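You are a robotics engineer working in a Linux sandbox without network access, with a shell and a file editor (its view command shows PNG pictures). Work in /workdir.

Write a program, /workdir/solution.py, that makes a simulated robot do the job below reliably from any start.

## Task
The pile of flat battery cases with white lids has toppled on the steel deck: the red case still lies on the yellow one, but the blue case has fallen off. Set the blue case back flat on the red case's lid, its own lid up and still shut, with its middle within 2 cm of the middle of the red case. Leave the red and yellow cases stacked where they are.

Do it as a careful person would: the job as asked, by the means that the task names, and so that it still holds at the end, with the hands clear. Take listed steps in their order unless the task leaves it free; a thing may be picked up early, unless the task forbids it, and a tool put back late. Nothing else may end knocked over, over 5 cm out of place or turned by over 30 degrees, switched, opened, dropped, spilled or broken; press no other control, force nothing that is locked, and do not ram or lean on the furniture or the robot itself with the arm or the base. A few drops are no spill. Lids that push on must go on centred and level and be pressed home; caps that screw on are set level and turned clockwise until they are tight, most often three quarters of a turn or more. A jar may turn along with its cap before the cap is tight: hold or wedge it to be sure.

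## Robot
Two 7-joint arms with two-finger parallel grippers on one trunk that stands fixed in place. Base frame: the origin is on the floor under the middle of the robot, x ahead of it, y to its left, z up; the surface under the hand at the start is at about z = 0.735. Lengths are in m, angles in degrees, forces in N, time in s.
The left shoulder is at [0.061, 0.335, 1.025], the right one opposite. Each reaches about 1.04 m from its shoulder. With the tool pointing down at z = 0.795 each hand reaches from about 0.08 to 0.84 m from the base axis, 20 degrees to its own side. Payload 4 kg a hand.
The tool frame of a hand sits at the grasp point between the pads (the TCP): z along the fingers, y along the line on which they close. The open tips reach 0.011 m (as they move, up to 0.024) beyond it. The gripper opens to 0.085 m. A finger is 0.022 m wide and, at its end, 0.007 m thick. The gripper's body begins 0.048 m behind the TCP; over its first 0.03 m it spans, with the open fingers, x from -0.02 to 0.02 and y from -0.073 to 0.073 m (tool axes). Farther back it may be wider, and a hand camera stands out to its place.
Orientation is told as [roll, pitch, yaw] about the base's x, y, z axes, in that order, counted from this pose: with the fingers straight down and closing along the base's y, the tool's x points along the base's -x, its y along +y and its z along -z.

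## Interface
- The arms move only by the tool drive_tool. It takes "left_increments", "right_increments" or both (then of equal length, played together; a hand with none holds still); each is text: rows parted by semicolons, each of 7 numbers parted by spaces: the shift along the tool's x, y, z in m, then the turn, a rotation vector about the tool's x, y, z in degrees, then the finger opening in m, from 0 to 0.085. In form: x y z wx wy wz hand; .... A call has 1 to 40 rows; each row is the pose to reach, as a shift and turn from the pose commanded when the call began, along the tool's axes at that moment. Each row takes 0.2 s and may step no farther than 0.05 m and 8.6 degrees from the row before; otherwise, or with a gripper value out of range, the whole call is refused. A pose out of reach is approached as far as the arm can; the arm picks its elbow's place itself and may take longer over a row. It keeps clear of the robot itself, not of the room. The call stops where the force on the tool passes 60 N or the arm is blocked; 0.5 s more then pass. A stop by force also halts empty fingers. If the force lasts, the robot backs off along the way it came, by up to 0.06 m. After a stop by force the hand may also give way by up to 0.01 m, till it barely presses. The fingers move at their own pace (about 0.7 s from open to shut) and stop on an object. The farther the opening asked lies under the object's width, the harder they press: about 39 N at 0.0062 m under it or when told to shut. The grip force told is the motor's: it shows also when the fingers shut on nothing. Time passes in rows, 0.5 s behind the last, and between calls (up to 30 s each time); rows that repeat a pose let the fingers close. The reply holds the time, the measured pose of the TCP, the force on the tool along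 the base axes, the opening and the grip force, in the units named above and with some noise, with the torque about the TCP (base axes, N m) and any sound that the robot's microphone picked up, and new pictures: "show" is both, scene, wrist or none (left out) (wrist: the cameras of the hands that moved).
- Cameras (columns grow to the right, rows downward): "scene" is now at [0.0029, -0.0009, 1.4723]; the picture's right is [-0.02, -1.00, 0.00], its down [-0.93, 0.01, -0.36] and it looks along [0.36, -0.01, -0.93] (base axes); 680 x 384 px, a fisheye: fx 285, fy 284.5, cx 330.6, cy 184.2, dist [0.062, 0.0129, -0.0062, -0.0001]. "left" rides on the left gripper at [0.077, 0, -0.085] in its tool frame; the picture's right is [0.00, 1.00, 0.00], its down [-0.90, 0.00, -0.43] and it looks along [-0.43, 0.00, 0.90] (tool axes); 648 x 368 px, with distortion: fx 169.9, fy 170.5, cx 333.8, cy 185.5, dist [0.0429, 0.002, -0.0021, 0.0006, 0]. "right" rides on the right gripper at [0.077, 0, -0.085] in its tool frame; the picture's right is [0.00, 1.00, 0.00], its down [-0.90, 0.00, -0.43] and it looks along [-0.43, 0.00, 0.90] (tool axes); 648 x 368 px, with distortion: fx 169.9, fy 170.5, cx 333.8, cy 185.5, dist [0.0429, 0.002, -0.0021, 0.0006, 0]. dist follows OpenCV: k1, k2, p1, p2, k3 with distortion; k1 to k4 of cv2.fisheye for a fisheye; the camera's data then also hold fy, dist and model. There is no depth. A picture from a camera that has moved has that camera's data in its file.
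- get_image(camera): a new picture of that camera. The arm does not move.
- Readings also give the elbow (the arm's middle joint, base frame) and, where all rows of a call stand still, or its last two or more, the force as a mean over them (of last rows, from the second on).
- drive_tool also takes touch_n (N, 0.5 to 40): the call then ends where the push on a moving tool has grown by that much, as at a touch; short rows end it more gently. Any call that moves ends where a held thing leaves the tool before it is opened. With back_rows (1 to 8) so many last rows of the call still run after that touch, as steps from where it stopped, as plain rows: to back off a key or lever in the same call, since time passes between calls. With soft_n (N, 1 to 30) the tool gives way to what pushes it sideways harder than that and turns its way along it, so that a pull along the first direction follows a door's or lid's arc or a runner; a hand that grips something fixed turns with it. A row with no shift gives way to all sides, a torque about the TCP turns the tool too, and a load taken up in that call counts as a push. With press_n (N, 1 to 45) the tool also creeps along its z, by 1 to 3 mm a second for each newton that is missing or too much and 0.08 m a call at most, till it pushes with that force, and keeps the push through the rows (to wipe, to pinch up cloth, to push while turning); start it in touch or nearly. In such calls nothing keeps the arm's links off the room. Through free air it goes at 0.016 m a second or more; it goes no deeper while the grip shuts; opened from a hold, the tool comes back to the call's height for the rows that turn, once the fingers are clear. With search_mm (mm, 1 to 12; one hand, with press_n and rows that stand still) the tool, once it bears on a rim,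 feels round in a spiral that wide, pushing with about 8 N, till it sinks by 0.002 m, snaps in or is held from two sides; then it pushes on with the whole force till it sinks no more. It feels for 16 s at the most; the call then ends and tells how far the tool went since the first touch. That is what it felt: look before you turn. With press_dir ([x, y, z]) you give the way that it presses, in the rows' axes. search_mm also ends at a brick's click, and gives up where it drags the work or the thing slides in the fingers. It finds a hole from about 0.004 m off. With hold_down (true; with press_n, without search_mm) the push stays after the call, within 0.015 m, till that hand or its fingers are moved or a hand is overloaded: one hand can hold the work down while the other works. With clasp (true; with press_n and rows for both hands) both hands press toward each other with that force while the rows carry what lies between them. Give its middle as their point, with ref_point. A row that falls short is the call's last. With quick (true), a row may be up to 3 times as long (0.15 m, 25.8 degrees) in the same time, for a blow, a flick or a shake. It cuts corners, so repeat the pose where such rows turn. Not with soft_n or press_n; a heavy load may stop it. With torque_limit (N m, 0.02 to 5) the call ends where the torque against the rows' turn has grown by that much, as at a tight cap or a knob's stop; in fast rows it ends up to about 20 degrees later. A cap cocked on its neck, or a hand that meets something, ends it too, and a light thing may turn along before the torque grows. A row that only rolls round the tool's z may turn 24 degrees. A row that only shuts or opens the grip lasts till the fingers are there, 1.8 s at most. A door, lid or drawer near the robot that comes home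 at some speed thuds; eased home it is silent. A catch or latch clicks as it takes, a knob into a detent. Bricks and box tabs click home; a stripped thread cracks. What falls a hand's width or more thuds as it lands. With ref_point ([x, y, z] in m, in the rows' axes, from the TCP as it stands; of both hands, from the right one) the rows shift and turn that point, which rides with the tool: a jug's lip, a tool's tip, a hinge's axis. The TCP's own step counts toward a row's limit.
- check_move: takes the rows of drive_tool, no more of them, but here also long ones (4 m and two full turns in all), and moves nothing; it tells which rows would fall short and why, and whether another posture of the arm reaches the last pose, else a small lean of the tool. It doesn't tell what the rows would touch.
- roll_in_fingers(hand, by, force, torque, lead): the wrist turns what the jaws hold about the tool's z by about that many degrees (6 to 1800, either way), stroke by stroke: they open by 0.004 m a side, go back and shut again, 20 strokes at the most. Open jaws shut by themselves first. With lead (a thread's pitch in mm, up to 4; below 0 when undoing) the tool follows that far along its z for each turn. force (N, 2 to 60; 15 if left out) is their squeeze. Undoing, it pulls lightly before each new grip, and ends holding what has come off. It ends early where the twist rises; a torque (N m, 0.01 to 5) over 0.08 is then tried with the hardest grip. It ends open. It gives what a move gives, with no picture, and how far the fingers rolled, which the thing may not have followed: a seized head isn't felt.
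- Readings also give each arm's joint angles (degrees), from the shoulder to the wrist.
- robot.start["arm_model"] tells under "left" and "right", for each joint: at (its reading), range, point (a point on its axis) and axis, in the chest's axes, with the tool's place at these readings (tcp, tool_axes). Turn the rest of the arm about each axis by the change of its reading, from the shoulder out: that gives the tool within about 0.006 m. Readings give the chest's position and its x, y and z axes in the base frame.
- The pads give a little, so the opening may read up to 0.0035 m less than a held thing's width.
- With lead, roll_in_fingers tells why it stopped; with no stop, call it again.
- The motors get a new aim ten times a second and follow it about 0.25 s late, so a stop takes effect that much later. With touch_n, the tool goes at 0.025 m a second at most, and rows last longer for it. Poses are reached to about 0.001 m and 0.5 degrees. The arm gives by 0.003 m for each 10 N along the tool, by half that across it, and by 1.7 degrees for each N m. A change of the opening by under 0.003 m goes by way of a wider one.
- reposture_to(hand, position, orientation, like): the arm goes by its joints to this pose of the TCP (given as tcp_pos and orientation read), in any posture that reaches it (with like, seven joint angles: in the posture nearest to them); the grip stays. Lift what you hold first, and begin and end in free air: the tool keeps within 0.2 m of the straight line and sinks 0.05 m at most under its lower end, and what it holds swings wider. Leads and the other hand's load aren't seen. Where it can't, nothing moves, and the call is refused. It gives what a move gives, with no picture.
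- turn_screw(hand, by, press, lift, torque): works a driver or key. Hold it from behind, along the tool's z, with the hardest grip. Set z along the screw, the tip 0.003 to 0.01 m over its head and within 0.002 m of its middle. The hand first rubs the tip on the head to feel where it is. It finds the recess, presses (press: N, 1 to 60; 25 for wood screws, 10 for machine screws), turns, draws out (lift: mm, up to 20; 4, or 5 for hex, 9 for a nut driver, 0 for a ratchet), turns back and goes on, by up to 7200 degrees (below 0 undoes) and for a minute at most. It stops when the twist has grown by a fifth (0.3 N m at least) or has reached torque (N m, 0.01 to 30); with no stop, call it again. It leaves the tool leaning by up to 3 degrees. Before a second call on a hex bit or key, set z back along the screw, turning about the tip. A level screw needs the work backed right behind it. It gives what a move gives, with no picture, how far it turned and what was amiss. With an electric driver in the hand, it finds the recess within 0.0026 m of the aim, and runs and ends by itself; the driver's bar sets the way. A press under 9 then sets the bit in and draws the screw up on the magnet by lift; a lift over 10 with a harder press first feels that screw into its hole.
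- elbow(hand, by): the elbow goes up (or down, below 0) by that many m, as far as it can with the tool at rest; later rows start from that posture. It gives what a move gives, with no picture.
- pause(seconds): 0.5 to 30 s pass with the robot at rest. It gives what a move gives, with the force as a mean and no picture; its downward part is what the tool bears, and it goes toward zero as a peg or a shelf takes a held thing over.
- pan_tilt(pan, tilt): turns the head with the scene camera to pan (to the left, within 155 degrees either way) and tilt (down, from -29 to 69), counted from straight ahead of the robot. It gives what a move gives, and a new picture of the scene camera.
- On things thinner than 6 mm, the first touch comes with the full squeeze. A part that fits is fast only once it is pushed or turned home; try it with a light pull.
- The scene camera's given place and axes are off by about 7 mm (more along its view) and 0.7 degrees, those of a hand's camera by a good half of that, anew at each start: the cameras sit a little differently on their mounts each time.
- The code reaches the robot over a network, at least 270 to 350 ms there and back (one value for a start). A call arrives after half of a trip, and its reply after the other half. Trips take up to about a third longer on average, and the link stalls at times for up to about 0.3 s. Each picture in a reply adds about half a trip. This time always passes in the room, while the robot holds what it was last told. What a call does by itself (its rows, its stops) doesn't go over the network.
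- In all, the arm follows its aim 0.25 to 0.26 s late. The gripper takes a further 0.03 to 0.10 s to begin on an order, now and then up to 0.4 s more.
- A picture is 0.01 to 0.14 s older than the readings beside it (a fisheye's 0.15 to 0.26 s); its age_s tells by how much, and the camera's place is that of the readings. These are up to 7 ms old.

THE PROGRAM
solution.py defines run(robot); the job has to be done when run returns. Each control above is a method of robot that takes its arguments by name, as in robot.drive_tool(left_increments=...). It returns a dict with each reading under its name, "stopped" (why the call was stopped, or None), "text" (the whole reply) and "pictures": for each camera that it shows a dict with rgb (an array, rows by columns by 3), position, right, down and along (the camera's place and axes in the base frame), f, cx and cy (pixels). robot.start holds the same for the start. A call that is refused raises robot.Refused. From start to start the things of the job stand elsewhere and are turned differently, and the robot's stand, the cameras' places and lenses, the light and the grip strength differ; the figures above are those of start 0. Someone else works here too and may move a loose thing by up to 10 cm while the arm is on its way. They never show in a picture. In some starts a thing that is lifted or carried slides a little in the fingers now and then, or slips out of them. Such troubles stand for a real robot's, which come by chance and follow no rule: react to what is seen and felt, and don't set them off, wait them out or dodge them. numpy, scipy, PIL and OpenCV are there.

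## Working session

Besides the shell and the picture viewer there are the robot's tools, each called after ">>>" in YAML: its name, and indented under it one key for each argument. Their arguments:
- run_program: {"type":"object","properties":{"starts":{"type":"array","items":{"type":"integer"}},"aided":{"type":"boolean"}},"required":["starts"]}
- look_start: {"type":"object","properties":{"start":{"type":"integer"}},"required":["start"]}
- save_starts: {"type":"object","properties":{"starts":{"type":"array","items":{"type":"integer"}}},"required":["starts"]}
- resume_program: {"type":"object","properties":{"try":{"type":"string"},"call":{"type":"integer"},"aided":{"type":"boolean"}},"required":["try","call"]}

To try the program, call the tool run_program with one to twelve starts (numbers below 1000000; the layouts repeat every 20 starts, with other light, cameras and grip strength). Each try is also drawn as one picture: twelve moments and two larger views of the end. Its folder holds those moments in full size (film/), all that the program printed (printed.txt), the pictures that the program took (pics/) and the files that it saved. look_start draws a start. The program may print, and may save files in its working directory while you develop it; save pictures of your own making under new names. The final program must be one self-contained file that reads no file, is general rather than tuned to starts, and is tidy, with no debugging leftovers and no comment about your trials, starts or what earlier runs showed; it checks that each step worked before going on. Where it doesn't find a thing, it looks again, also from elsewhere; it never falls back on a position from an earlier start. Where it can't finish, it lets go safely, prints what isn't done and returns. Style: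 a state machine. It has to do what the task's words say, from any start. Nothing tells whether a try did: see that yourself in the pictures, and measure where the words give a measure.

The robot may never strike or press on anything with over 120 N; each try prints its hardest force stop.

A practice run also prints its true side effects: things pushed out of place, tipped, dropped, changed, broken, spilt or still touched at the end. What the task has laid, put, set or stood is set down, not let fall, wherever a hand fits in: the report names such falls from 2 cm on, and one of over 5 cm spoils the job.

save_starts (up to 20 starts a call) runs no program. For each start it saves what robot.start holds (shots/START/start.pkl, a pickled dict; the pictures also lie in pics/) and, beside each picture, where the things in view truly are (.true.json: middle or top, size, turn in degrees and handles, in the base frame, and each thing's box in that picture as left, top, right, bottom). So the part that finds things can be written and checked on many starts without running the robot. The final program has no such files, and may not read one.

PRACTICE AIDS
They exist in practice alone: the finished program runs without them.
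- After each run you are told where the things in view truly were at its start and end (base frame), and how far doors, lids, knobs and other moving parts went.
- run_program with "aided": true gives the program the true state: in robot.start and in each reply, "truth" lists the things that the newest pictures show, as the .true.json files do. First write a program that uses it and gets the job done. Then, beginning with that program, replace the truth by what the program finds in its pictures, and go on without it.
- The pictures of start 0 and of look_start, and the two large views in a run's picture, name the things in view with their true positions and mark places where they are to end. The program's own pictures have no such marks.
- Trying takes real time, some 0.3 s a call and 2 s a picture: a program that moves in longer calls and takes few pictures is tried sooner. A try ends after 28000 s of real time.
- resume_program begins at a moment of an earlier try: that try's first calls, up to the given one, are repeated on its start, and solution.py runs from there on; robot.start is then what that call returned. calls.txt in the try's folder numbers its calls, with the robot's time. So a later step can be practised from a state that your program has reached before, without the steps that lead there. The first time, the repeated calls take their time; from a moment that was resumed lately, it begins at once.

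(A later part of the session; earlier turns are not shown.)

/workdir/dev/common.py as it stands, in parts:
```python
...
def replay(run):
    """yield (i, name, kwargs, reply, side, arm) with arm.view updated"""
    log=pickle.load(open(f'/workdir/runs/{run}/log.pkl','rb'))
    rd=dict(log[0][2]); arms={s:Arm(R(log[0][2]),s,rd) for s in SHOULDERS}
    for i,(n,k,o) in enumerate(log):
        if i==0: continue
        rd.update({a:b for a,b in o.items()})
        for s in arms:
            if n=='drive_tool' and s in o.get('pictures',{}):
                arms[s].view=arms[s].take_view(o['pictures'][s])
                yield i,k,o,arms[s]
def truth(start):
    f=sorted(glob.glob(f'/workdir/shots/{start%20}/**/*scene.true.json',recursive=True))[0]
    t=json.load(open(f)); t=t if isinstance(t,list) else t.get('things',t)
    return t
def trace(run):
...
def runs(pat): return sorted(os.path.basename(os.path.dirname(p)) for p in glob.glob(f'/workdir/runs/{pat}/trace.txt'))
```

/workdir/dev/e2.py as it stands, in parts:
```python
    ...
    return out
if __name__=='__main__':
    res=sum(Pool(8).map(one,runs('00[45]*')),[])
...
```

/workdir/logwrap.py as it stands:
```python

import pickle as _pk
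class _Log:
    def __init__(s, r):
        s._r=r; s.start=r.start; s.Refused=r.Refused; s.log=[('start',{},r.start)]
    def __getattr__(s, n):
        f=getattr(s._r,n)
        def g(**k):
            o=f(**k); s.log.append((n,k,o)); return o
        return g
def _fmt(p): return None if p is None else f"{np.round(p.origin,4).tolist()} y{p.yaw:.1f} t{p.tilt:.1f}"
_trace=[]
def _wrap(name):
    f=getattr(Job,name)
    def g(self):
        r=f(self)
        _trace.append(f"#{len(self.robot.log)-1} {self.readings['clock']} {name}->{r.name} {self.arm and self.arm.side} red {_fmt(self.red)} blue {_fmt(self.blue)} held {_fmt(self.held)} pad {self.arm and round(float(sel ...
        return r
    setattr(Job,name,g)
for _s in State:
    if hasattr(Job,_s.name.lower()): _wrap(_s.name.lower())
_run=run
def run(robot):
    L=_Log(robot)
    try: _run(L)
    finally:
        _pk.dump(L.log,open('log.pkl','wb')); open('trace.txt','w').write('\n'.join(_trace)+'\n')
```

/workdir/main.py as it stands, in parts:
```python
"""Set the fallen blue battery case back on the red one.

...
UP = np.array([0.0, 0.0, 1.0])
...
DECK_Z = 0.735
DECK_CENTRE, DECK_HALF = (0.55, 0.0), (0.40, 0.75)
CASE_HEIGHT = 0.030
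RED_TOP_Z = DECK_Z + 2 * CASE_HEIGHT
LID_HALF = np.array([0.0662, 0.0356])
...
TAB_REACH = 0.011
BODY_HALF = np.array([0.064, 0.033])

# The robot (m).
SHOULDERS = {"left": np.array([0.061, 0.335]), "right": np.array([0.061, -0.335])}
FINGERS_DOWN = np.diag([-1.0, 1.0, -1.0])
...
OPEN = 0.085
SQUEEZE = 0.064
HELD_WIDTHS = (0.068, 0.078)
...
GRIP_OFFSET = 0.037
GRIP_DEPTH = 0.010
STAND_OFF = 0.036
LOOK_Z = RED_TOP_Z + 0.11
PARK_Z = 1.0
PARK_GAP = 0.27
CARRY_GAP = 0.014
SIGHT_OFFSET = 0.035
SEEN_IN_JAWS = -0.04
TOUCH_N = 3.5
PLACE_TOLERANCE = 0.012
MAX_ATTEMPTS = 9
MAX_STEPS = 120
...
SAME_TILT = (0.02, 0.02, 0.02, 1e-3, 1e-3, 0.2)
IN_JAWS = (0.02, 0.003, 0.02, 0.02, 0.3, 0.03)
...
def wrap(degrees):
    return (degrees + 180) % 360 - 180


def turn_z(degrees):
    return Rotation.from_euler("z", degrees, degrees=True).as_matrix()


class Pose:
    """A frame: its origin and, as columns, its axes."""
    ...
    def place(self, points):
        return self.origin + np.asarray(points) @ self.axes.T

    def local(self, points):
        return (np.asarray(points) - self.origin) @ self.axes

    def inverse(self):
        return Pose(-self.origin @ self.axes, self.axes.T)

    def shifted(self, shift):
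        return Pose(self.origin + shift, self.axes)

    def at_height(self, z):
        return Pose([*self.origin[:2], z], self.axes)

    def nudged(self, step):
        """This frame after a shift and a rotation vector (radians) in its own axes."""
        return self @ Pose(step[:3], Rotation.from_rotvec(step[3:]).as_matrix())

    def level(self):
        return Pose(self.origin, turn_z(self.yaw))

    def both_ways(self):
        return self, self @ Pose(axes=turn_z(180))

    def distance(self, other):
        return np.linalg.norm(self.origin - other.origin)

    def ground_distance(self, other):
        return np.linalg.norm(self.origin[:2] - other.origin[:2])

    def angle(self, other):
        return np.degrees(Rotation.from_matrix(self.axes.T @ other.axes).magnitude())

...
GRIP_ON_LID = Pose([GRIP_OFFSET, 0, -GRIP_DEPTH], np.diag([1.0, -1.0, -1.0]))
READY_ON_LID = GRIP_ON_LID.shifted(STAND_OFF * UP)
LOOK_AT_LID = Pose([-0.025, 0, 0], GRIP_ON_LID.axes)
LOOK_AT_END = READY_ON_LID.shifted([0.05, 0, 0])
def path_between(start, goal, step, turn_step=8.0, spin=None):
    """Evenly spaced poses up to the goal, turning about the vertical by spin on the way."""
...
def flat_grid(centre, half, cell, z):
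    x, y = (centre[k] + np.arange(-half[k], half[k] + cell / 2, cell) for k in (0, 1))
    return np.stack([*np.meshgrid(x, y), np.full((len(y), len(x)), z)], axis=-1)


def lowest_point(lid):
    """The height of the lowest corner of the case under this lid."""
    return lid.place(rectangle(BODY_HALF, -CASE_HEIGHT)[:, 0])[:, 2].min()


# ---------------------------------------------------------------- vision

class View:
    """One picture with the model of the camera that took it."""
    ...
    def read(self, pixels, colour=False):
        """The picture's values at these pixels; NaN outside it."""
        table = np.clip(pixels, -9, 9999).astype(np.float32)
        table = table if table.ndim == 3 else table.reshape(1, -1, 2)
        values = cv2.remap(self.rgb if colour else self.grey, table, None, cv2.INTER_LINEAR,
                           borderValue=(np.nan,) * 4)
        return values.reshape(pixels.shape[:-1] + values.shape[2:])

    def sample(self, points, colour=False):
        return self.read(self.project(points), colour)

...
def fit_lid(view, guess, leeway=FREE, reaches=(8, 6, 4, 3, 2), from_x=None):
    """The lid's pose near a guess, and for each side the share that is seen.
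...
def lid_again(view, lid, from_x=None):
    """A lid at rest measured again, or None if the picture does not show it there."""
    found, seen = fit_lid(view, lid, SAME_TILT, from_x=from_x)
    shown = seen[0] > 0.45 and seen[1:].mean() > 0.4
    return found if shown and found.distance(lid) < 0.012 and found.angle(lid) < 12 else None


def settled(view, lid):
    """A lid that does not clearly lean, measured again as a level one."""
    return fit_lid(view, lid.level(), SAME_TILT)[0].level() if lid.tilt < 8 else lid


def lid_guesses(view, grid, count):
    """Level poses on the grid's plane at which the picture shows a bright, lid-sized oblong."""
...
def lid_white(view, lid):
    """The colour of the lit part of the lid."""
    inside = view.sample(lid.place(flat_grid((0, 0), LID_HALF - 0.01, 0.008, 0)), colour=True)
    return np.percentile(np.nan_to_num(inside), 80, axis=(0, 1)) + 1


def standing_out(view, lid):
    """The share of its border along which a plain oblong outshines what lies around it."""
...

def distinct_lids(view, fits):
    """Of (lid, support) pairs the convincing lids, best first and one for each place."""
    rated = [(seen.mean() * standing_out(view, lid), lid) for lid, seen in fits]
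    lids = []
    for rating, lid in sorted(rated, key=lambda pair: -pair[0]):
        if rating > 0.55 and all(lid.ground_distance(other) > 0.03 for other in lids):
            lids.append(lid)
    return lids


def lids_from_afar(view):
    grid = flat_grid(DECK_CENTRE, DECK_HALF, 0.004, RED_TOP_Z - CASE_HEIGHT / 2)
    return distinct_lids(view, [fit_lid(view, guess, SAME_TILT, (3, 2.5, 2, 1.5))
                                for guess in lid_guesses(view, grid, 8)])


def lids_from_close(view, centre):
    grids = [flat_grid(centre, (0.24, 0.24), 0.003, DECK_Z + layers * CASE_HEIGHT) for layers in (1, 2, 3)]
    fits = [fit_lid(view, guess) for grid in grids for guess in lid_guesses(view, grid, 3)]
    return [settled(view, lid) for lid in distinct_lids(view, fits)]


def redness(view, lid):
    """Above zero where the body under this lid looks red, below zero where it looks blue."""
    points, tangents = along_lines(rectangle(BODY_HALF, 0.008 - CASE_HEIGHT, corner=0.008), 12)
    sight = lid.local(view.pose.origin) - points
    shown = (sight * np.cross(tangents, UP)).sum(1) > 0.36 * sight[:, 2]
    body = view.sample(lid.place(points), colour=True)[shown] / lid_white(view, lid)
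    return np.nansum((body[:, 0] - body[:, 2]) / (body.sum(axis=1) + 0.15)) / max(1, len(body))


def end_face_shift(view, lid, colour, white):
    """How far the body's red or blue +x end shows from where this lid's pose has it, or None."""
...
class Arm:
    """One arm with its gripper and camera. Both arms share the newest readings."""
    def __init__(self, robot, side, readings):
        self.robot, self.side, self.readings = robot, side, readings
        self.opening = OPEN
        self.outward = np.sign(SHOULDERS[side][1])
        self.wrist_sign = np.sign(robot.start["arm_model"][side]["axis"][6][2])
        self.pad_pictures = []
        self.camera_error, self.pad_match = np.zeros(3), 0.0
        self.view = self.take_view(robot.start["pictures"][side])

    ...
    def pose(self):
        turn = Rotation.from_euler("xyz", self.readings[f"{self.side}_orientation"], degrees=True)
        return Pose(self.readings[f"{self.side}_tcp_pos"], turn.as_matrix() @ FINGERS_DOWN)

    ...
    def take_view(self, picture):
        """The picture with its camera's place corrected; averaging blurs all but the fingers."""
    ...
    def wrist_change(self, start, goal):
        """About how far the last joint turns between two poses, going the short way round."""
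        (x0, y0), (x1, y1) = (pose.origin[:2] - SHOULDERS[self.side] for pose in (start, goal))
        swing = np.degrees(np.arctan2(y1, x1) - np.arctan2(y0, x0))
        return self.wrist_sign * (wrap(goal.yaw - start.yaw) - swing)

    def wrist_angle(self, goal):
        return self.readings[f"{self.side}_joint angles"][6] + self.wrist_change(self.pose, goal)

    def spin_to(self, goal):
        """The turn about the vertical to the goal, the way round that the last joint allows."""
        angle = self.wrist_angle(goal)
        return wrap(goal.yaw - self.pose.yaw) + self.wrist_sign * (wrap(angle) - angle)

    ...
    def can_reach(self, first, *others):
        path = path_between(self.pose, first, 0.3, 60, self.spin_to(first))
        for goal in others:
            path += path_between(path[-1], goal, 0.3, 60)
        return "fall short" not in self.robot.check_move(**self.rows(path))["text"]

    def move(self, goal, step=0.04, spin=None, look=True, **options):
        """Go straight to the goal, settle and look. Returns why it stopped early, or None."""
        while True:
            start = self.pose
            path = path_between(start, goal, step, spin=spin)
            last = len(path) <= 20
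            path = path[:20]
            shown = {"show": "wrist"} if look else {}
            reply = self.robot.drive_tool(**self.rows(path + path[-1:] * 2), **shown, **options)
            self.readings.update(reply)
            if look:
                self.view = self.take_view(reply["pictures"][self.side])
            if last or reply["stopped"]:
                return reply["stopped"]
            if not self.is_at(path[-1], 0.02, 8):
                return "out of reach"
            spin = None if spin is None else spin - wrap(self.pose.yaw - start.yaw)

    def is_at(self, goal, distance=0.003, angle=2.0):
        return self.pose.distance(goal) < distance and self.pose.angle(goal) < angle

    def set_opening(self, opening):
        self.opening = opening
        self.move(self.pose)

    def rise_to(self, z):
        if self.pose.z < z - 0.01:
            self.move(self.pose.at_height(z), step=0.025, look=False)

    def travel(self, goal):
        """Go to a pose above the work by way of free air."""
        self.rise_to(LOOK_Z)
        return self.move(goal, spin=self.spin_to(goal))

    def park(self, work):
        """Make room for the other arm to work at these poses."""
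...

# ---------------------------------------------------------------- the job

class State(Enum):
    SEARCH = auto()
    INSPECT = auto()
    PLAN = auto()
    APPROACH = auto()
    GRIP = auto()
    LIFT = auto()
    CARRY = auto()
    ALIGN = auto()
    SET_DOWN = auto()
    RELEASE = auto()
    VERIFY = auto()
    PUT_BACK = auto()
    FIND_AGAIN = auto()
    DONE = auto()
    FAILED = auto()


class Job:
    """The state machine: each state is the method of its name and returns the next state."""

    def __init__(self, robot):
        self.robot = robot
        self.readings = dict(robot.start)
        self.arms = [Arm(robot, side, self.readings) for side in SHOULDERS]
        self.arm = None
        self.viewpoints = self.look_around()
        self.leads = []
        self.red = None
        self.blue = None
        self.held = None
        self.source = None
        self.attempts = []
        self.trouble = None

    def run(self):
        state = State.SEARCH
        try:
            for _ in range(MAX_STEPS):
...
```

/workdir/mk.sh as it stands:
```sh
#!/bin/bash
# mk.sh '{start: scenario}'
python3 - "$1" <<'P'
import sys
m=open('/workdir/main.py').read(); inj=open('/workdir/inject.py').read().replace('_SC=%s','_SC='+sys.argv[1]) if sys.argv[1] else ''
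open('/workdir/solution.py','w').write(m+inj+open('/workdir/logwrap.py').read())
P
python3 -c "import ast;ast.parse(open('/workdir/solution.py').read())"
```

View /tmp/a.png

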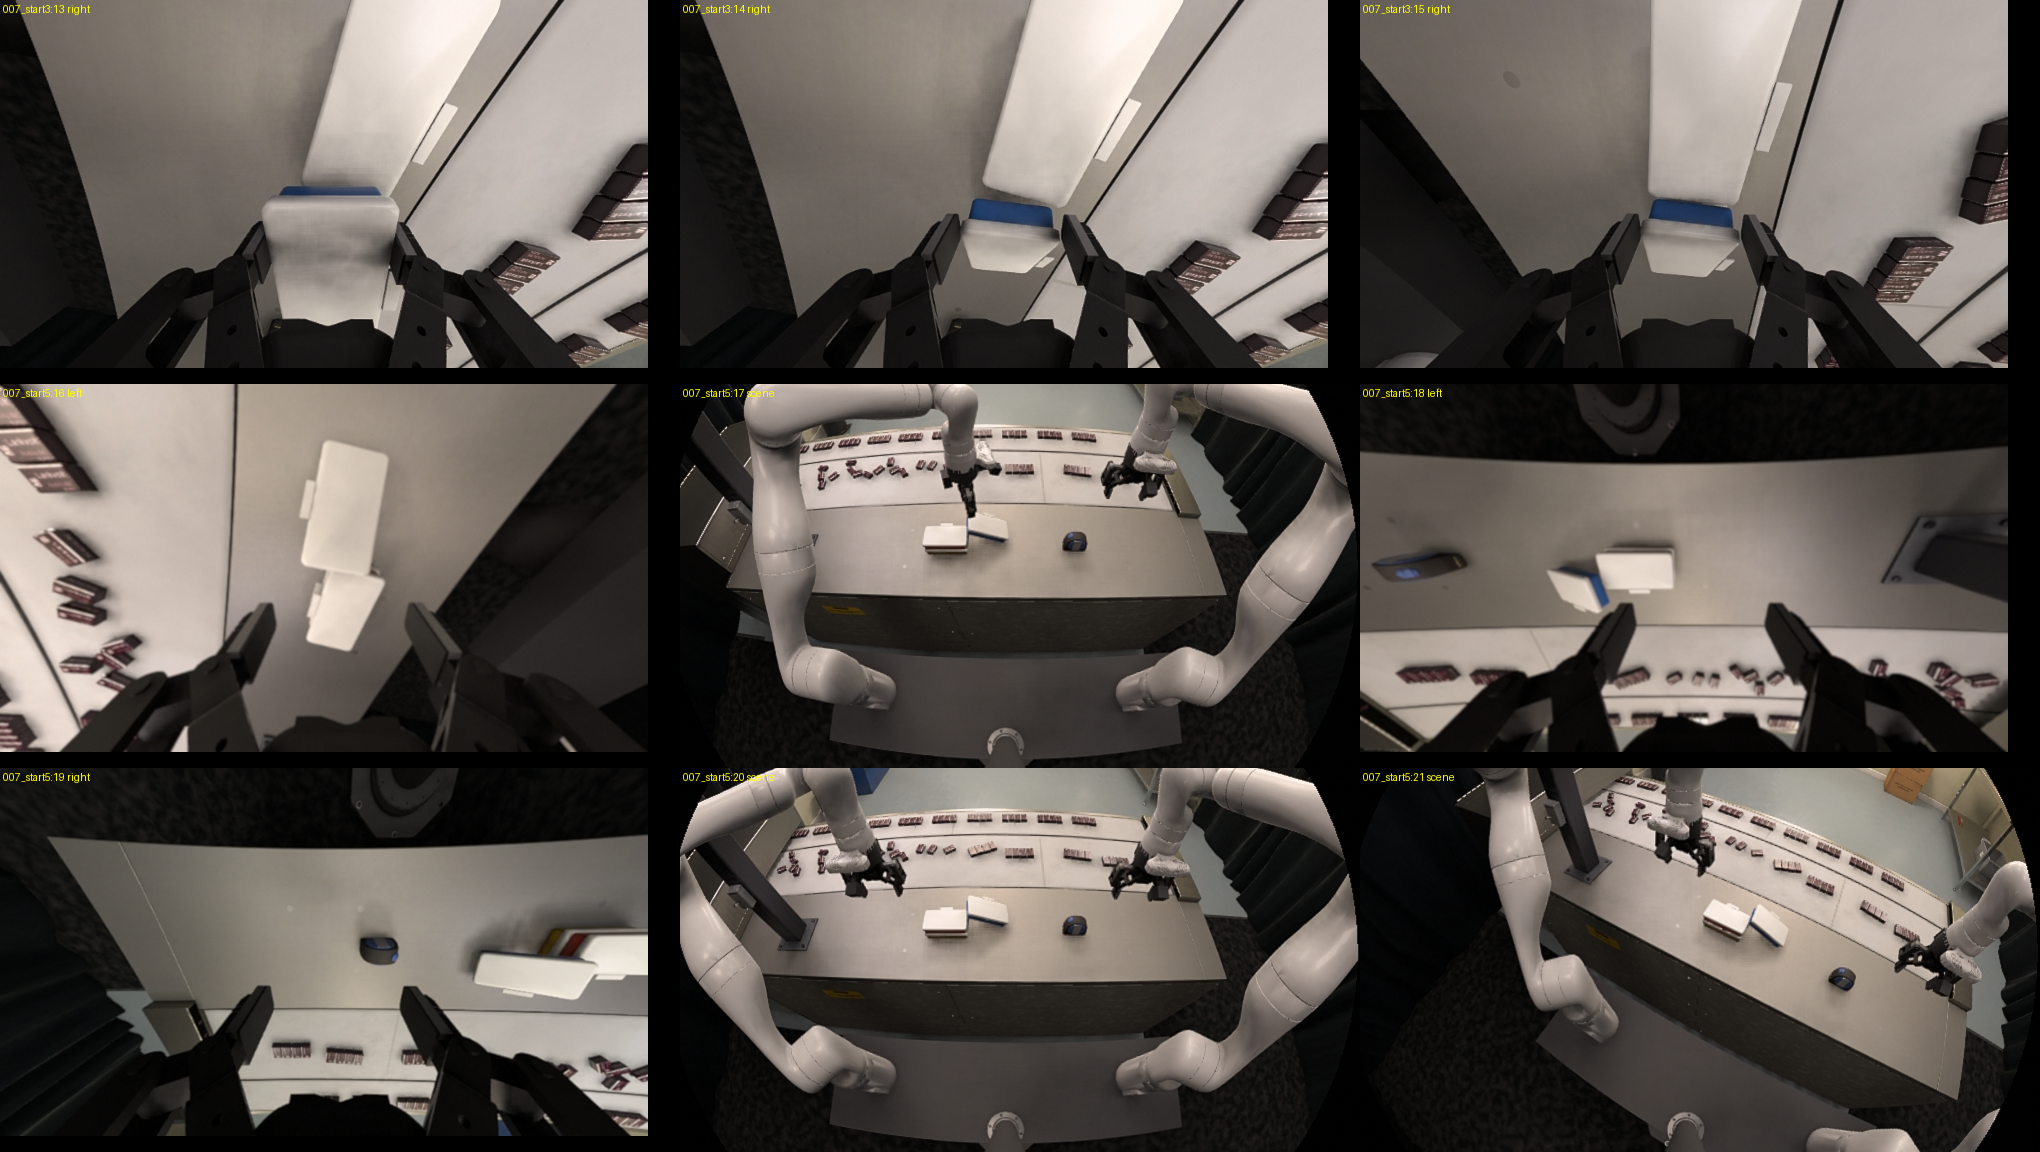

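```bash
cd /workdir/dev && cat > e3.py <<'E'
from common import *
import time
np.set_printoptions(precision=3,suppress=True,linewidth=200)
for run,idx,c in (('007_start5',16,(0.555,0.0875,0)),('006_start7',18,(0.5522,0.007,0)),('006_start7',19,(0.56,-0.04,0))):
  for i,k,o,arm in replay(run):
    if i==idx:
        v=arm.view; print(run,i)
        t=time.time()
        grids = [flat_grid(c, (0.24, 0.24), 0.003, DECK_Z + layers * CASE_HEIGHT) for layers in (1, 2, 3)]
        G=[g for grid in grids for g in lid_guesses(v,grid,3)]; print(time.time()-t)
        for g in G:
            for p in (0,-0.5,0.5):
                l,s=fit_lid(v,g.nudged([0,0,0,0,p,0]))
                if s.mean()>0.6: print(' ',g.origin,round(g.yaw),p,'->',l.origin,round(l.yaw),round(l.tilt),s,round(standing_out(v,l),2))
        print(time.time()-t)
E
python3 e3.py
```

```text
007_start5 16
0.5449957847595215
  [0.507 0.22  0.765] 90 0 -> [0.509 0.206 0.787] 93 6 [1.    1.    0.071 0.356] 0.79
  [0.507 0.22  0.765] 90 0.5 -> [0.507 0.228 0.78 ] 98 16 [1.    1.    0.    0.429] 0.83
  [0.555 0.076 0.765] 90 0 -> [0.552 0.069 0.781] 97 3 [0.937 0.15  1.    0.5  ] 0.81
  [0.555 0.076 0.765] 90 -0.5 -> [0.555 0.057 0.793] 96 30 [0.909 1.    1.    0.7  ] 0.81
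  [0.513 0.187 0.795] 90 0 -> [0.516 0.189 0.8  ] 92 4 [1.    1.    0.337 0.35 ] 0.81
  [0.552 0.067 0.795] 96 0 -> [0.552 0.069 0.781] 97 3 [0.936 0.15  1.    0.5  ] 0.81
  [0.552 0.067 0.795] 96 -0.5 -> [0.555 0.057 0.793] 96 30 [0.91 1.   1.   0.7 ] 0.81
  [0.525 0.157 0.825] 90 0.5 -> [0.525 0.179 0.816] 95 11 [1.    1.    0.304 0.5  ] 0.79
1.0294208526611328
006_start7 18
0.5937213897705078
  [0.552 0.088 0.765] 90 0 -> [0.55  0.094 0.795] 90 0 [0.   0.75 0.9  0.9 ] 0.0
  [ 0.561 -0.056  0.765] 90 0 -> [ 0.559 -0.042  0.79 ] 90 29 [1.   1.   1.   0.95] 0.88
  [ 0.561 -0.056  0.765] 90 -0.5 -> [ 0.559 -0.041  0.792] 90 29 [1. 1. 1. 1.] 0.88
  [ 0.555 -0.05   0.795] 84 0 -> [ 0.559 -0.041  0.791] 90 29 [1. 1. 1. 1.] 0.88
  [ 0.555 -0.05   0.795] 84 -0.5 -> [ 0.559 -0.041  0.792] 90 30 [1. 1. 1. 1.] 0.88
  [0.546 0.094 0.795] 96 0 -> [0.55  0.094 0.795] 90 1 [0.   0.75 0.9  0.85] 0.0
1.053581714630127
006_start7 19
0.5308682918548584
  [ 0.707 -0.07   0.765] 0 0 -> [ 0.709 -0.073  0.763] -1 5 [0.75 0.   1.   1.  ] 0.44
  [ 0.56  -0.043  0.795] 90 0 -> [ 0.56  -0.04   0.792] 90 29 [1. 1. 1. 1.] 0.81
  [ 0.56  -0.043  0.795] 90 -0.5 -> [ 0.56  -0.04   0.793] 90 30 [1.   1.   1.   0.85] 0.81
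0.9448873996734619
```

```bash
cd /workdir && python3 - <<'E'
s=open('main.py').read()
def rep(a,b,n=1):
    global s
    assert s.count(a)==n,(a,s.count(a))
    s=s.replace(a,b)
def between(a,b,new):
    global s
    i=s.index(a); j=s.index(b,i); s=s[:i]+new+s[j:]
rep('''# ---------------------------------------------------------------- vision
''','''def can_rest(lid):
    """Whether a case could lie so: level on the deck or on other cases, or with an edge on the deck."""
    floors = DECK_Z + CASE_HEIGHT * np.arange(3 if lid.tilt < LEAN else 1)
    return np.abs(floors - lowest_point(lid)).min() < 0.011


# ---------------------------------------------------------------- vision
''')
rep('if lid.tilt < 8 else lid','if lid.tilt < LEAN else lid')
rep('BODY_HALF = np.array([0.064, 0.033])\n','BODY_HALF = np.array([0.064, 0.033])\nLEAN = 8\n')
between('def distinct_lids(','def redness(','''def distinct_lids(view, fits):
    """Of (lid, support) pairs the convincing lids, best first and one for each place."""
    rated = [(seen.mean() * standing_out(view, lid), lid) for lid, seen in fits]
    lids = []
    for rating, lid in sorted(rated, key=lambda pair: -pair[0]):
        if rating > 0.55 and all(lid.ground_distance(other) > 0.03 for other in lids):
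            lids.append(lid)
    return lids


def lids_from_afar(view):
    """Rough poses of the lids anywhere on the deck."""
    grid = flat_grid(DECK_CENTRE, DECK_HALF, 0.004, RED_TOP_Z - CASE_HEIGHT / 2)
    return distinct_lids(view, [fit_lid(view, guess.pitched(pitch), SAME_TILT, (3, 2.5, 2, 1.5))
                                for guess in lid_guesses(view, grid, 8) for pitch in (0, -28, 28)])


def lids_from_close(view, centre):
    """Exact poses of the lids around this place, level or leaning."""
    grids = [flat_grid(centre, (0.24, 0.24), 0.003, DECK_Z + layers * CASE_HEIGHT) for layers in (1, 2, 3)]
    fits = [fit_lid(view, guess.pitched(pitch)) for grid in grids
            for guess in lid_guesses(view, grid, 3) for pitch in (0, -28, 28, -50, 50)]
    return [settled(view, lid) for lid in distinct_lids(view, [fit for fit in fits if can_rest(fit[0])])]


''')
rep('''    def level(self):''','''    def pitched(self, degrees):
        return self.nudged([0, 0, 0, 0, np.radians(degrees), 0])

    def level(self):''')
open('main.py','w').write(s)
E
cd dev; cat > e4.py <<'E'
from common import *
from multiprocessing import Pool
np.set_printoptions(precision=3,suppress=True,linewidth=200)
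def cases(st):
    cs=[t for t in truth(st) if t['name']=='battery case']
    b=[c for c in cs if abs(c['yaw']-130)<2][0]; r=[c for c in cs if c['centre'][2]>0.77][0]
    return Pose([*b['centre'][:2],0.765],turn_z(130)),Pose([*r['centre'][:2],0.795],turn_z(90))
def one(run):
    b,r=cases(int(run.split('start')[1])); out=[]
    log=pickle.load(open(f'/workdir/runs/{run}/log.pkl','rb'))
    v=View(log[1][2]['pictures']['scene']); L=lids_from_afar(v)
    d=[(round(1000*min(l.ground_distance(b),l.ground_distance(r))),round(l.tilt),round(float(redness(v,l)),2)) for l in L]
    out.append(f'{run} afar {d}')
    ins=[t[0] for t in trace(run) if t[1]=='inspect'][:2]
    for i,k,o,arm in replay(run):
        if i in ins:
            L=lids_from_close(arm.view,arm.pose.origin)
            out.append(str([(round(1000*min(l.distance(b),l.distance(r))),round(l.tilt)) for l in L]))
        if i>max(ins): break
    return ' '.join(out)
if __name__=='__main__':
    for x in Pool(2).map(one,runs('00[457]*')): print(x)
    log=pickle.load(open(f'/workdir/runs/007_start5/log.pkl','rb'))
    for i in range(16,len(log)):
        for c,p in log[i][2].get('pictures',{}).items():
            print(i,c,[(l.origin,round(l.tilt)) for l in lids_from_afar(View(p))])
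E
python3 e4.py
```

```text
004_start0 afar [(8, 0, -0.02), (4, 0, 0.1)] [(2, 0), (8, 0)] [(2, 0)]
004_start10 afar [(10, 0, -0.07), (15, 0, 0.09)] [(2, 0), (12, 0)] [(2, 0)]
004_start11 afar [(10, 0, 0.01), (8, 0, 0.09)] [(3, 0)] [(5, 0)]
004_start15 afar [(11, 0, 0.0), (10, 0, 0.03)] [(2, 0), (10, 0)] [(2, 0)]
004_start6 afar [(7, 0, -0.01), (6, 0, 0.05)] [(2, 0), (10, 0)] [(3, 0)]
004_start7 afar [(28, 0, -0.02), (26, 0, 0.13)] [(2, 0), (8, 0)] [(4, 0)]
005_start12 afar [(12, 0, -0.04), (16, 0, 0.04)] [(2, 0), (8, 0)] [(2, 0)]
005_start13 afar [(16, 0, -0.01), (16, 0, 0.08)] [(2, 0), (9, 0)] [(2, 0)]
005_start15 afar [(11, 0, 0.0), (9, 0, 0.03)] [(2, 0), (10, 0)] [(2, 0)]
005_start16 afar [(23, 0, 0.02), (21, 0, 0.07)] [(1, 0)] [(1, 0)]
005_start17 afar [(26, 0, -0.0), (25, 0, 0.06)] [(2, 0)] [(2, 0)]
005_start18 afar [(10, 0, 0.09), (12, 0, -0.0)] [(3, 0)] [(4, 0)]
005_start20 afar [(14, 0, -0.05), (10, 0, 0.11)] [(2, 0), (9, 0)] [(3, 0)]
005_start21 afar [(13, 0, -0.03), (10, 0, 0.07)] [(9, 0), (4, 0)] [(3, 0)]
005_start22 afar [(22, 0, -0.03), (18, 0, 0.1)] [(1, 0), (7, 0)] [(1, 0)]
005_start23 afar [(7, 0, -0.03), (3, 0, 0.1)] [(3, 0), (9, 0)] [(3, 0)]
005_start24 afar [(20, 0, -0.1), (17, 0, 0.09)] [(2, 0), (7, 0)] [(2, 0)]
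005_start25 afar [(20, 0, 0.01), (21, 0, 0.11)] [(5, 0)] [(6, 0)]
007_start1 afar [(9, 0, -0.02), (9, 0, 0.05)] [(3, 0), (10, 0)] [(3, 0)]
007_start2 afar [(10, 0, -0.02), (4, 0, 0.12)] [(1, 0), (10, 0)] [(1, 0)]
007_start3 afar [(12, 0, -0.02), (9, 0, 0.14)] [(2, 0), (8, 0)] [(2, 0)]
007_start4 afar [(11, 0, -0.06), (5, 0, 0.11)] [(2, 0), (9, 0)] [(2, 0)]
007_start5 afar [(19, 0, 0.01), (21, 0, 0.13)] [(1, 0)] [(2, 0)]
007_start6 afar [(8, 0, -0.01), (6, 0, 0.05)] [(3, 0), (10, 0)] [(3, 0)]
007_start8 afar [(24, 0, 0.04), (14, 0, -0.04)] [(4, 0), (8, 0)] [(4, 0)]
007_start9 afar [(9, 0, 0.0), (7, 0, 0.04)] [(3, 0), (12, 0)] [(2, 0)]
16 left []
17 scene [(array([0.534, 0.203, 0.792]), 0)]
18 left [(array([0.513, 0.192, 0.803]), 0)]
19 right []
20 scene [(array([0.533, 0.203, 0.793]), 0)]
21 scene [(array([0.52 , 0.203, 0.796]), 0)]
22 scene [(array([0.539, 0.198, 0.794]), 0)]
23 left [(array([0.511, 0.192, 0.805]), 0), (array([0.551, 0.058, 0.792]), 28)]
24 right [(array([0.554, 0.054, 0.802]), 28)]
25 scene [(array([0.532, 0.203, 0.795]), 0), (array([0.586, 0.07 , 0.779]), 28)]
26 scene [(array([0.522, 0.203, 0.794]), 0)]
27 scene [(array([0.54 , 0.198, 0.793]), 0), (array([0.593, 0.065, 0.781]), 28)]
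```

```bash
cd /workdir && python3 - <<'E'
s=open('main.py').read()
def rep(a,b,n=1):
    global s
    assert s.count(a)==n,(a,s.count(a))
    s=s.replace(a,b)
i=s.index('# ---------------------------------------------------------------- the job')
s=s[:i]+'''# ---------------------------------------------------------------- the job

class State(Enum):
    SEARCH = auto()
    INSPECT = auto()
    PLAN = auto()
    APPROACH = auto()
    GRIP = auto()
    LIFT = auto()
    CARRY = auto()
    SET_DOWN = auto()
    RELEASE = auto()
    VERIFY = auto()
    PUT_BACK = auto()
    LET_DOWN = auto()
    FIND_AGAIN = auto()
    DONE = auto()
    FAILED = auto()


class Setback(Exception):
    """A step did not work: what was noticed, and the state that deals with it."""

    def __init__(self, trouble, state):
        super().__init__(trouble)
        self.state = state


class Job:
    """The state machine: each state is the method of its name and returns the next state."""

    def __init__(self, robot):
        self.robot = robot
        self.readings = dict(robot.start)
        self.arms = [Arm(robot, side, self.readings) for side in SHOULDERS]
        self.arm = None                      # the arm at work
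        self.viewpoints = self.look_around()
        self.leads = []                      # rough poses of lids yet to be inspected
        self.red = self.blue = None          # the lids' poses
        self.held = None                     # the blue lid's pose in the tool's frame while gripped
        self.source = None                   # the blue lid's pose when it was gripped
        self.attempts = []                   # the grips planned so far

    def run(self):
        state = State.SEARCH
        for _ in range(MAX_STEPS):
            try:
                state = getattr(self, state.name.lower())()
            except Setback as setback:
                state = setback.state
                print(f"{setback}; next: {state.name}")
            except self.robot.Refused as refusal:
                state = State.FAILED
                print(f"A call was refused: {refusal}")
            if state in (State.DONE, State.FAILED):
                break
        with suppress(self.robot.Refused):
            self.withdraw()
        if state is State.DONE:
            print(f"Done: the blue case lies shut on the red one, "
                  f"{1000 * self.blue.ground_distance(self.red):.0f} mm off its middle.")
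        else:
            print("Not done: the blue case is not confirmed to lie flat and centred on the red one.")

    def withdraw(self):
        if self.held:
            self.let_down()
        for arm in self.arms:
            arm.rise_to(LOOK_Z + 0.02)

    # -- finding the cases

    def head_view(self, pan):
        reply = self.robot.pan_tilt(pan=pan, tilt=60)
        self.readings.update(reply)
        return View(reply["pictures"]["scene"])

    def look_around(self):
        """Yield one wide view after another, from the head and from each hand over the deck."""
        yield self.head_view(0)
        for x, y in ((0.45, 0.3), (0.6, 0.17)):
            for arm in self.arms:
                arm.travel(Pose([x, arm.outward * y, PARK_Z], FINGERS_DOWN))
                yield arm.view
            for pan in (0, 30, -30):
                yield self.head_view(pan)

    def take_arm(self, arm, work):
        self.arm = arm
        next(other for other in self.arms if other is not arm).park(work)

    def search(self):
        """Take the next wide view and note the lids in it that are not yet known."""
        view = next(self.viewpoints, None)
        if view is None:
            raise Setback(f"The {'blue' if self.red else 'red'} case is not to be seen", State.FAILED)
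        known = [lid for lid in (self.red, self.blue) if lid]
        lids = [lid for lid in lids_from_afar(view)
                if all(lid.ground_distance(other) > 0.045 for other in known)][:3]
        self.leads = sorted(lids, key=lambda lid: -redness(view, lid))
        if not self.leads:
            return State.SEARCH
        work = known + self.leads
        self.take_arm(min(self.arms, key=lambda arm: max(map(arm.span, work))), work)
        return State.INSPECT

    def inspect(self):
        """Look down on the next lead and tell by the lid's height which case it is."""
        lead = self.leads.pop(0)
        looks = [(way.level() @ LOOK_AT_LID).at_height(LOOK_Z) for way in lead.both_ways()]
        self.arm.travel(min(looks, key=lambda look: abs(wrap(self.arm.wrist_angle(look)))))
        lids = [lid for lid in lids_from_close(self.arm.view, lead.origin)
                if not (self.red if is_second_layer(lid) else self.blue)]
        if lids:
            lid = min(lids, key=lead.ground_distance)
            if lid.ground_distance(lead) > 0.035:
                self.leads.insert(0, lid)
            elif is_second_layer(lid):
                self.red = lid
            else:
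                self.blue = lid
        if self.red and self.blue:
            return State.PLAN
        return State.INSPECT if self.leads else State.SEARCH

    def find_again(self):
        """Look for the blue case where it was last thought to be, then all around."""
        self.held = None
        if self.arm.opening < OPEN:
            self.arm.set_opening(OPEN)
        self.leads, self.blue = self.leads + [self.blue], None
        self.viewpoints = self.look_around()
        return State.INSPECT

    # -- picking up

    def goal(self, gap=0.0):
        """The blue lid's pose when its case is this far over the red one."""
        return self.red.shifted((CASE_HEIGHT + gap) * UP)

    def is_home(self):
        goal = self.goal()
        return (self.blue.ground_distance(goal) < PLACE_TOLERANCE and abs(self.blue.z - goal.z) < 0.006
                and self.blue.tilt < 4 and self.blue.angle(goal) < 10)

    def taken(self, lid, centre, half):
        """How much of a patch just over this lid's level the pile or a dark thing takes up."""
        points, view = lid.place(flat_grid(centre, half, 0.005, 0.015)), self.arm.view
        dark = view.sample(points) < 0.25 * lid_white(view, lid).mean()
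        on_red = self.red.local(points)
        pile = (np.abs(on_red[..., :2]) < LID_HALF + [0.003, TAB_REACH]).all(-1) & (on_red[..., 2] < 0)
        return dark.mean() + 3 * pile.mean()

    def drawback(self, lid):
        """What speaks against this lid's +x end: no room, no view, a slope, an earlier attempt."""
        fingers = sum(self.taken(lid, (GRIP_OFFSET, y), (0.02, 0.015)) for y in (-0.057, 0.057))
        camera = self.taken(lid, (LID_HALF[0] + 0.02, 0), (0.015, 0.03))
        slope = max(0.0, -lid.axes[2, 0])
        tried = sum(grip.distance(lid @ GRIP_ON_LID) < 0.02 for grip in self.attempts)
        return 1000 * fingers + 400 * camera + 800 * slope + 300 * tried

    def plan(self):
        """Choose the hand, the end to grip and the way round to lay the case."""
        if len(self.attempts) >= MAX_ATTEMPTS:
            raise Setback("No attempt brought the case home", State.FAILED)
        self.leads = []
        drawbacks = [self.drawback(lid) for lid in self.blue.both_ways()]
        for arm in sorted(self.arms, key=lambda arm: arm is not self.arm):
            self.take_arm(arm, [self.red, self.blue])
            choices = []
            for blue, drawback in zip(self.blue.both_ways(), drawbacks):
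                for red in self.red.both_ways():
                    grip, lay = blue @ GRIP_ON_LID, red.shifted(CASE_HEIGHT * UP) @ GRIP_ON_LID
                    wrist = wrap(arm.wrist_angle(grip))
                    strain = max(abs(wrist), abs(wrist + arm.wrist_change(grip, lay)))
                    cost = drawback + strain + 2 * abs(wrap(red.yaw - blue.yaw))
                    choices.append((cost, blue, red, grip, lay))
            for _, blue, red, grip, lay in sorted(choices, key=lambda choice: choice[0]):
                over = lay.shifted(CARRY_GAP * UP)
                if arm.can_reach(grip.at_height(over.z), grip, grip.at_height(over.z), over, lay):
                    self.blue, self.red = blue, red
                    self.attempts.append(grip)
                    return State.APPROACH
        raise Setback("Neither hand reaches both cases", State.FAILED)

    def measure_blue(self, from_x=None):
        """Measure the resting blue lid again in the hand's newest picture."""
        lid = lid_again(self.arm.view, self.blue, from_x)
        if lid is None:
            raise Setback("The blue case does not show where it should be", State.FIND_AGAIN)
        self.blue = lid

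    def approach(self):
        """Line the open fingers up just over the blue lid, following it by eye."""
        arm = self.arm
        arm.travel((self.blue @ READY_ON_LID).at_height(LOOK_Z))
        for tolerance in (0.002, 0.002, 0.003, 0.004):
            self.measure_blue()
            ready = self.blue @ READY_ON_LID
            if arm.is_at(ready, tolerance):
                return State.VERIFY if self.is_home() else State.GRIP
            arm.move(ready, step=0.01 if arm.pose.distance(ready) < 0.02 else 0.025)
        raise Setback("The hand does not line up with the blue case", State.FIND_AGAIN)

    def grip(self):
        arm, grip = self.arm, self.blue @ GRIP_ON_LID
        if arm.move(grip, step=0.005, touch_n=TOUCH_N) and arm.pose.distance(grip) > 0.005:
            raise Setback("The fingers met something on the way down", State.FIND_AGAIN)
        self.measure_blue(GRIPPED_FROM_X)
        if arm.pose.distance(self.blue @ GRIP_ON_LID) > 0.007:
            raise Setback("The blue case is not squarely between the fingers", State.FIND_AGAIN)
        self.source, self.held = self.blue, arm.pose.inverse() @ self.blue
        arm.set_opening(SQUEEZE)
        self.check_hold()
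        return State.LIFT

    # -- carrying and setting down

    def check_hold(self):
        """Make sure that the case is in the fingers, and measure how it sits there."""
        arm = self.arm
        self.blue = arm.pose @ self.held
        if arm.width < HELD_WIDTHS[0]:
            raise Setback(f"The fingers are empty (opening {arm.width:.3f} m)", State.FIND_AGAIN)
        lid = lid_in_jaws(arm.view, self.blue)
        if lid is None or arm.width > HELD_WIDTHS[1]:
            raise Setback("The case does not sit as it should in the fingers", State.LET_DOWN)
        self.blue, self.held = lid, arm.pose.inverse() @ lid

    def bring(self, lid, step, **options):
        """Move the held case to this pose of its lid."""
        self.arm.move(lid @ self.held.inverse(), step=step, **options)
        self.check_hold()

    def hover(self, lid, tolerance):
        """Bring the case to a pose above the pile in short legs, making up for any slide."""
        for _ in range(12):
            if self.blue.distance(lid) < tolerance and self.blue.tilt < 4:
                return True
            lack = lowest_point(lid) - lowest_point(self.blue)
            leg = path_between(self.blue, lid, CARRY_LEG, 90)[0]
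            self.bring(self.blue.shifted(lack * UP) if lack > 0.01 else leg, step=0.025)
        return False

    def lift(self):
        """Ease the case up a little, and away from the pile in case it touches that."""
        away = (self.blue.origin - self.red.origin) * [1, 1, 0]
        self.bring(self.blue.shifted(0.012 * UP + 0.02 * away), step=0.006)
        return State.CARRY

    def carry(self):
        """Stop a little short of the goal, where the red lid's end shows, and measure it again."""
        self.hover(self.goal(CARRY_GAP) @ Pose([-SIGHT_OFFSET, 0, 0]), 0.008)
        red = lid_again(self.arm.view, self.red, SIGHTED_FROM_X)
        if red is None:
            raise Setback("The red case does not show where it should be", State.PUT_BACK)
        self.red = red.level()
        return State.SET_DOWN

    def set_down(self):
        if not self.hover(self.goal(SET_GAP), 0.004):
            raise Setback("The case cannot be brought level over the red one", State.PUT_BACK)
        self.bring(self.goal(-0.006), step=0.002, touch_n=TOUCH_N)
        if not self.is_home():
            raise Setback("The case does not rest flat on the red lid", State.CARRY)
        return State.RELEASE

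    def let_go(self):
        self.arm.set_opening(OPEN)
        self.held = None
        self.arm.move(self.arm.pose @ Pose(-STAND_OFF * UP), step=0.012)

    def release(self):
        self.let_go()
        self.blue = self.blue.level()
        self.measure_blue()
        if not self.is_home():
            raise Setback("The blue case did not stay where it was laid", State.FIND_AGAIN)
        return State.VERIFY

    def verify(self):
        """Look at the pile's end: the blue body must lie under its lid and right over the red one."""
        arm = self.arm
        white = lid_white(arm.view, self.blue)
        for lid in self.blue.both_ways():
            arm.move(lid @ LOOK_AT_END, step=0.025, spin=arm.spin_to(lid @ LOOK_AT_END))
            blue = end_face_shift(arm.view, lid, "blue", white)
            red = end_face_shift(arm.view, lid.shifted(-CASE_HEIGHT * UP), "red", white)
            if blue is not None and red is not None:
                self.red = Pose(lid.place([*(red - blue), -CASE_HEIGHT]), self.red.axes)
                if not self.is_home():
                    raise Setback("The blue case lies off the red one's middle", State.FIND_AGAIN)
                return State.DONE
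        raise Setback("The blue and red bodies do not show under the top lid", State.FAILED)

    def put_back(self):
        """Return the case to where it was picked up, so that the red one can be found anew."""
        self.hover(self.source.level().at_height(self.goal(CARRY_GAP).z), 0.008)
        self.leads, self.red = [self.red], None
        return State.LET_DOWN

    def let_down(self):
        """Lower the case straight down until it touches something, and let go."""
        arm = self.arm
        arm.move(arm.pose.at_height(DECK_Z + CASE_HEIGHT - GRIP_DEPTH - 0.004), step=0.004, touch_n=TOUCH_N)
        self.blue = arm.pose @ self.held
        self.let_go()
        return State.FIND_AGAIN


def run(robot):
    Job(robot).run()
'''
rep('''def settled(view, lid):''','''def lid_in_jaws(view, lid):
    """A held lid measured again, allowing for a slide, or None if it does not show near there."""
    guesses = [lid.nudged([x, 0, z, 0, 0, 0]).pitched(pitch)
               for x in (0, -0.012, 0.012) for z in (0, -0.008) for pitch in (0, -12)]
    fits = [fit_lid(view, guess, IN_JAWS, from_x=GRIPPED_FROM_X) for guess in guesses]
    found, seen = max(fits, key=lambda fit: fit[1].sum() - 20 * fit[0].distance(lid))
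    return found if seen.min() > 0.3 and seen.mean() > 0.55 else None


def settled(view, lid):''')
rep('''def can_rest(lid):''','''def is_second_layer(lid):
    return lid.tilt < LEAN and abs(lid.z - RED_TOP_Z) < 0.012


def can_rest(lid):''')
rep('''CARRY_GAP = 0.014
SIGHT_OFFSET = 0.035
SEEN_IN_JAWS = -0.04
''','''CARRY_GAP = 0.028
CARRY_LEG = 0.07
SET_GAP = 0.012
SIGHT_OFFSET = 0.035
SIGHTED_FROM_X = 0.03
GRIPPED_FROM_X = -0.04
''')
open('main.py','w').write(s)
E
cat > inject.py <<'E'

import os as _os, re as _re
_SC=%s
_m=_re.search(r'start(\d+)',_os.getcwd())
_sc=_SC.get(int(_m[1])) if _m else None
def _raw(job,*ops,rows=None):
    a=job.arm
    r=job.robot.drive_tool(**{a.side+'_increments':rows or ';'.join(f'0 0 0 0 0 0 {o}' for o in ops)},show='wrist')
    job.readings.update(r); a.view=a.take_view(r['pictures'][a.side])
_carry=Job.carry; _approach=Job.approach; _lift=Job.lift; _done=set()
def _c(self):
    sc=_sc
    if sc and 'c' not in _done and sc[0] in('drop','loose','lay'):
        _done.add('c')
        self.hover(self.blue.at_height(self.goal(CARRY_GAP).z),0.008)
        a,b=self.blue,self.goal(CARRY_GAP)
        if sc[0]=='lay':
            src=self.source
            p=Pose(src.origin+np.array([*sc[1],0]),turn_z(src.yaw+sc[2]))
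            self.bring(p.at_height(b.z),step=0.025); self.let_down(); self.blue=src; self.arm.rise_to(LOOK_Z)
            print('injected',sc); return State.APPROACH
        D=a.ground_distance(b); f=max(0,1-sc[1]/D)
        p=Pose(a.origin+f*(b.origin-a.origin)+np.array(sc[2] if len(sc)>2 else (0,0,0)),turn_z(a.yaw+f*wrap(b.yaw-a.yaw)))
        self.bring(p,step=0.025)
        if sc[0]=='drop': _raw(self,.085,.085,.085,.085,.085,.064,.064)
        else: _raw(self,sc[3],sc[3],sc[3],.064,.064)
        print('injected',sc,self.arm.width)
        self.check_hold()
    return _carry(self)
Job.carry=_c
def _l(self):
    sc=_sc
    if sc and 'l' not in _done and sc[0]=='slide':
        _done.add('l')
        a=self.arm; a.set_opening(OPEN)
        a.move(a.pose@Pose([sc[1],0,-sc[2]]).pitched(sc[3]),step=0.005,touch_n=4); a.set_opening(SQUEEZE)
        print('injected',sc,a.width); true=self.blue; self.check_hold(); print('err',self.blue.distance(true),self.blue.angle(true))
    return _lift(self)
Job.lift=_l
def _a(self):
    sc=_sc
    if sc and 'a' not in _done and sc[0] in('blue','red'):
        _done.add('a')
        setattr(self,sc[0],getattr(self,sc[0]).shifted(np.array(sc[1])))
        print('injected',sc)
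    return _approach(self)
Job.approach=_a
E
python3 - <<'E'
s=open('/workdir/logwrap.py').read()
s=s.replace('''        r=f(self)
        _trace.append(f"#{len(self.robot.log)-1} {self.readings['clock']} {name}->{r.name}''','''        e=None
        try: r=f(self)
        except Setback as x: r=x.state; e=x
        _trace.append(f"#{len(self.robot.log)-1} {self.readings['clock']} {name}->{r.name}''').replace('''        return r
    setattr''','''        if e: raise e
        return r
    setattr''')
open('/workdir/logwrap.py','w').write(s)
E
./mk.sh "{3:('drop',0.11),5:('drop',0.1,(0.04,0,0)),4:('drop',0.04,(0.018,0,0)),10:('slide',0.008,0.008,14),11:('slide',-0.003,0.006,-12),12:('lay',(0.0,-0.07),-30),13:('lay',(0.03,0.08),-40),19:None}"
```

```text
(no output)
```

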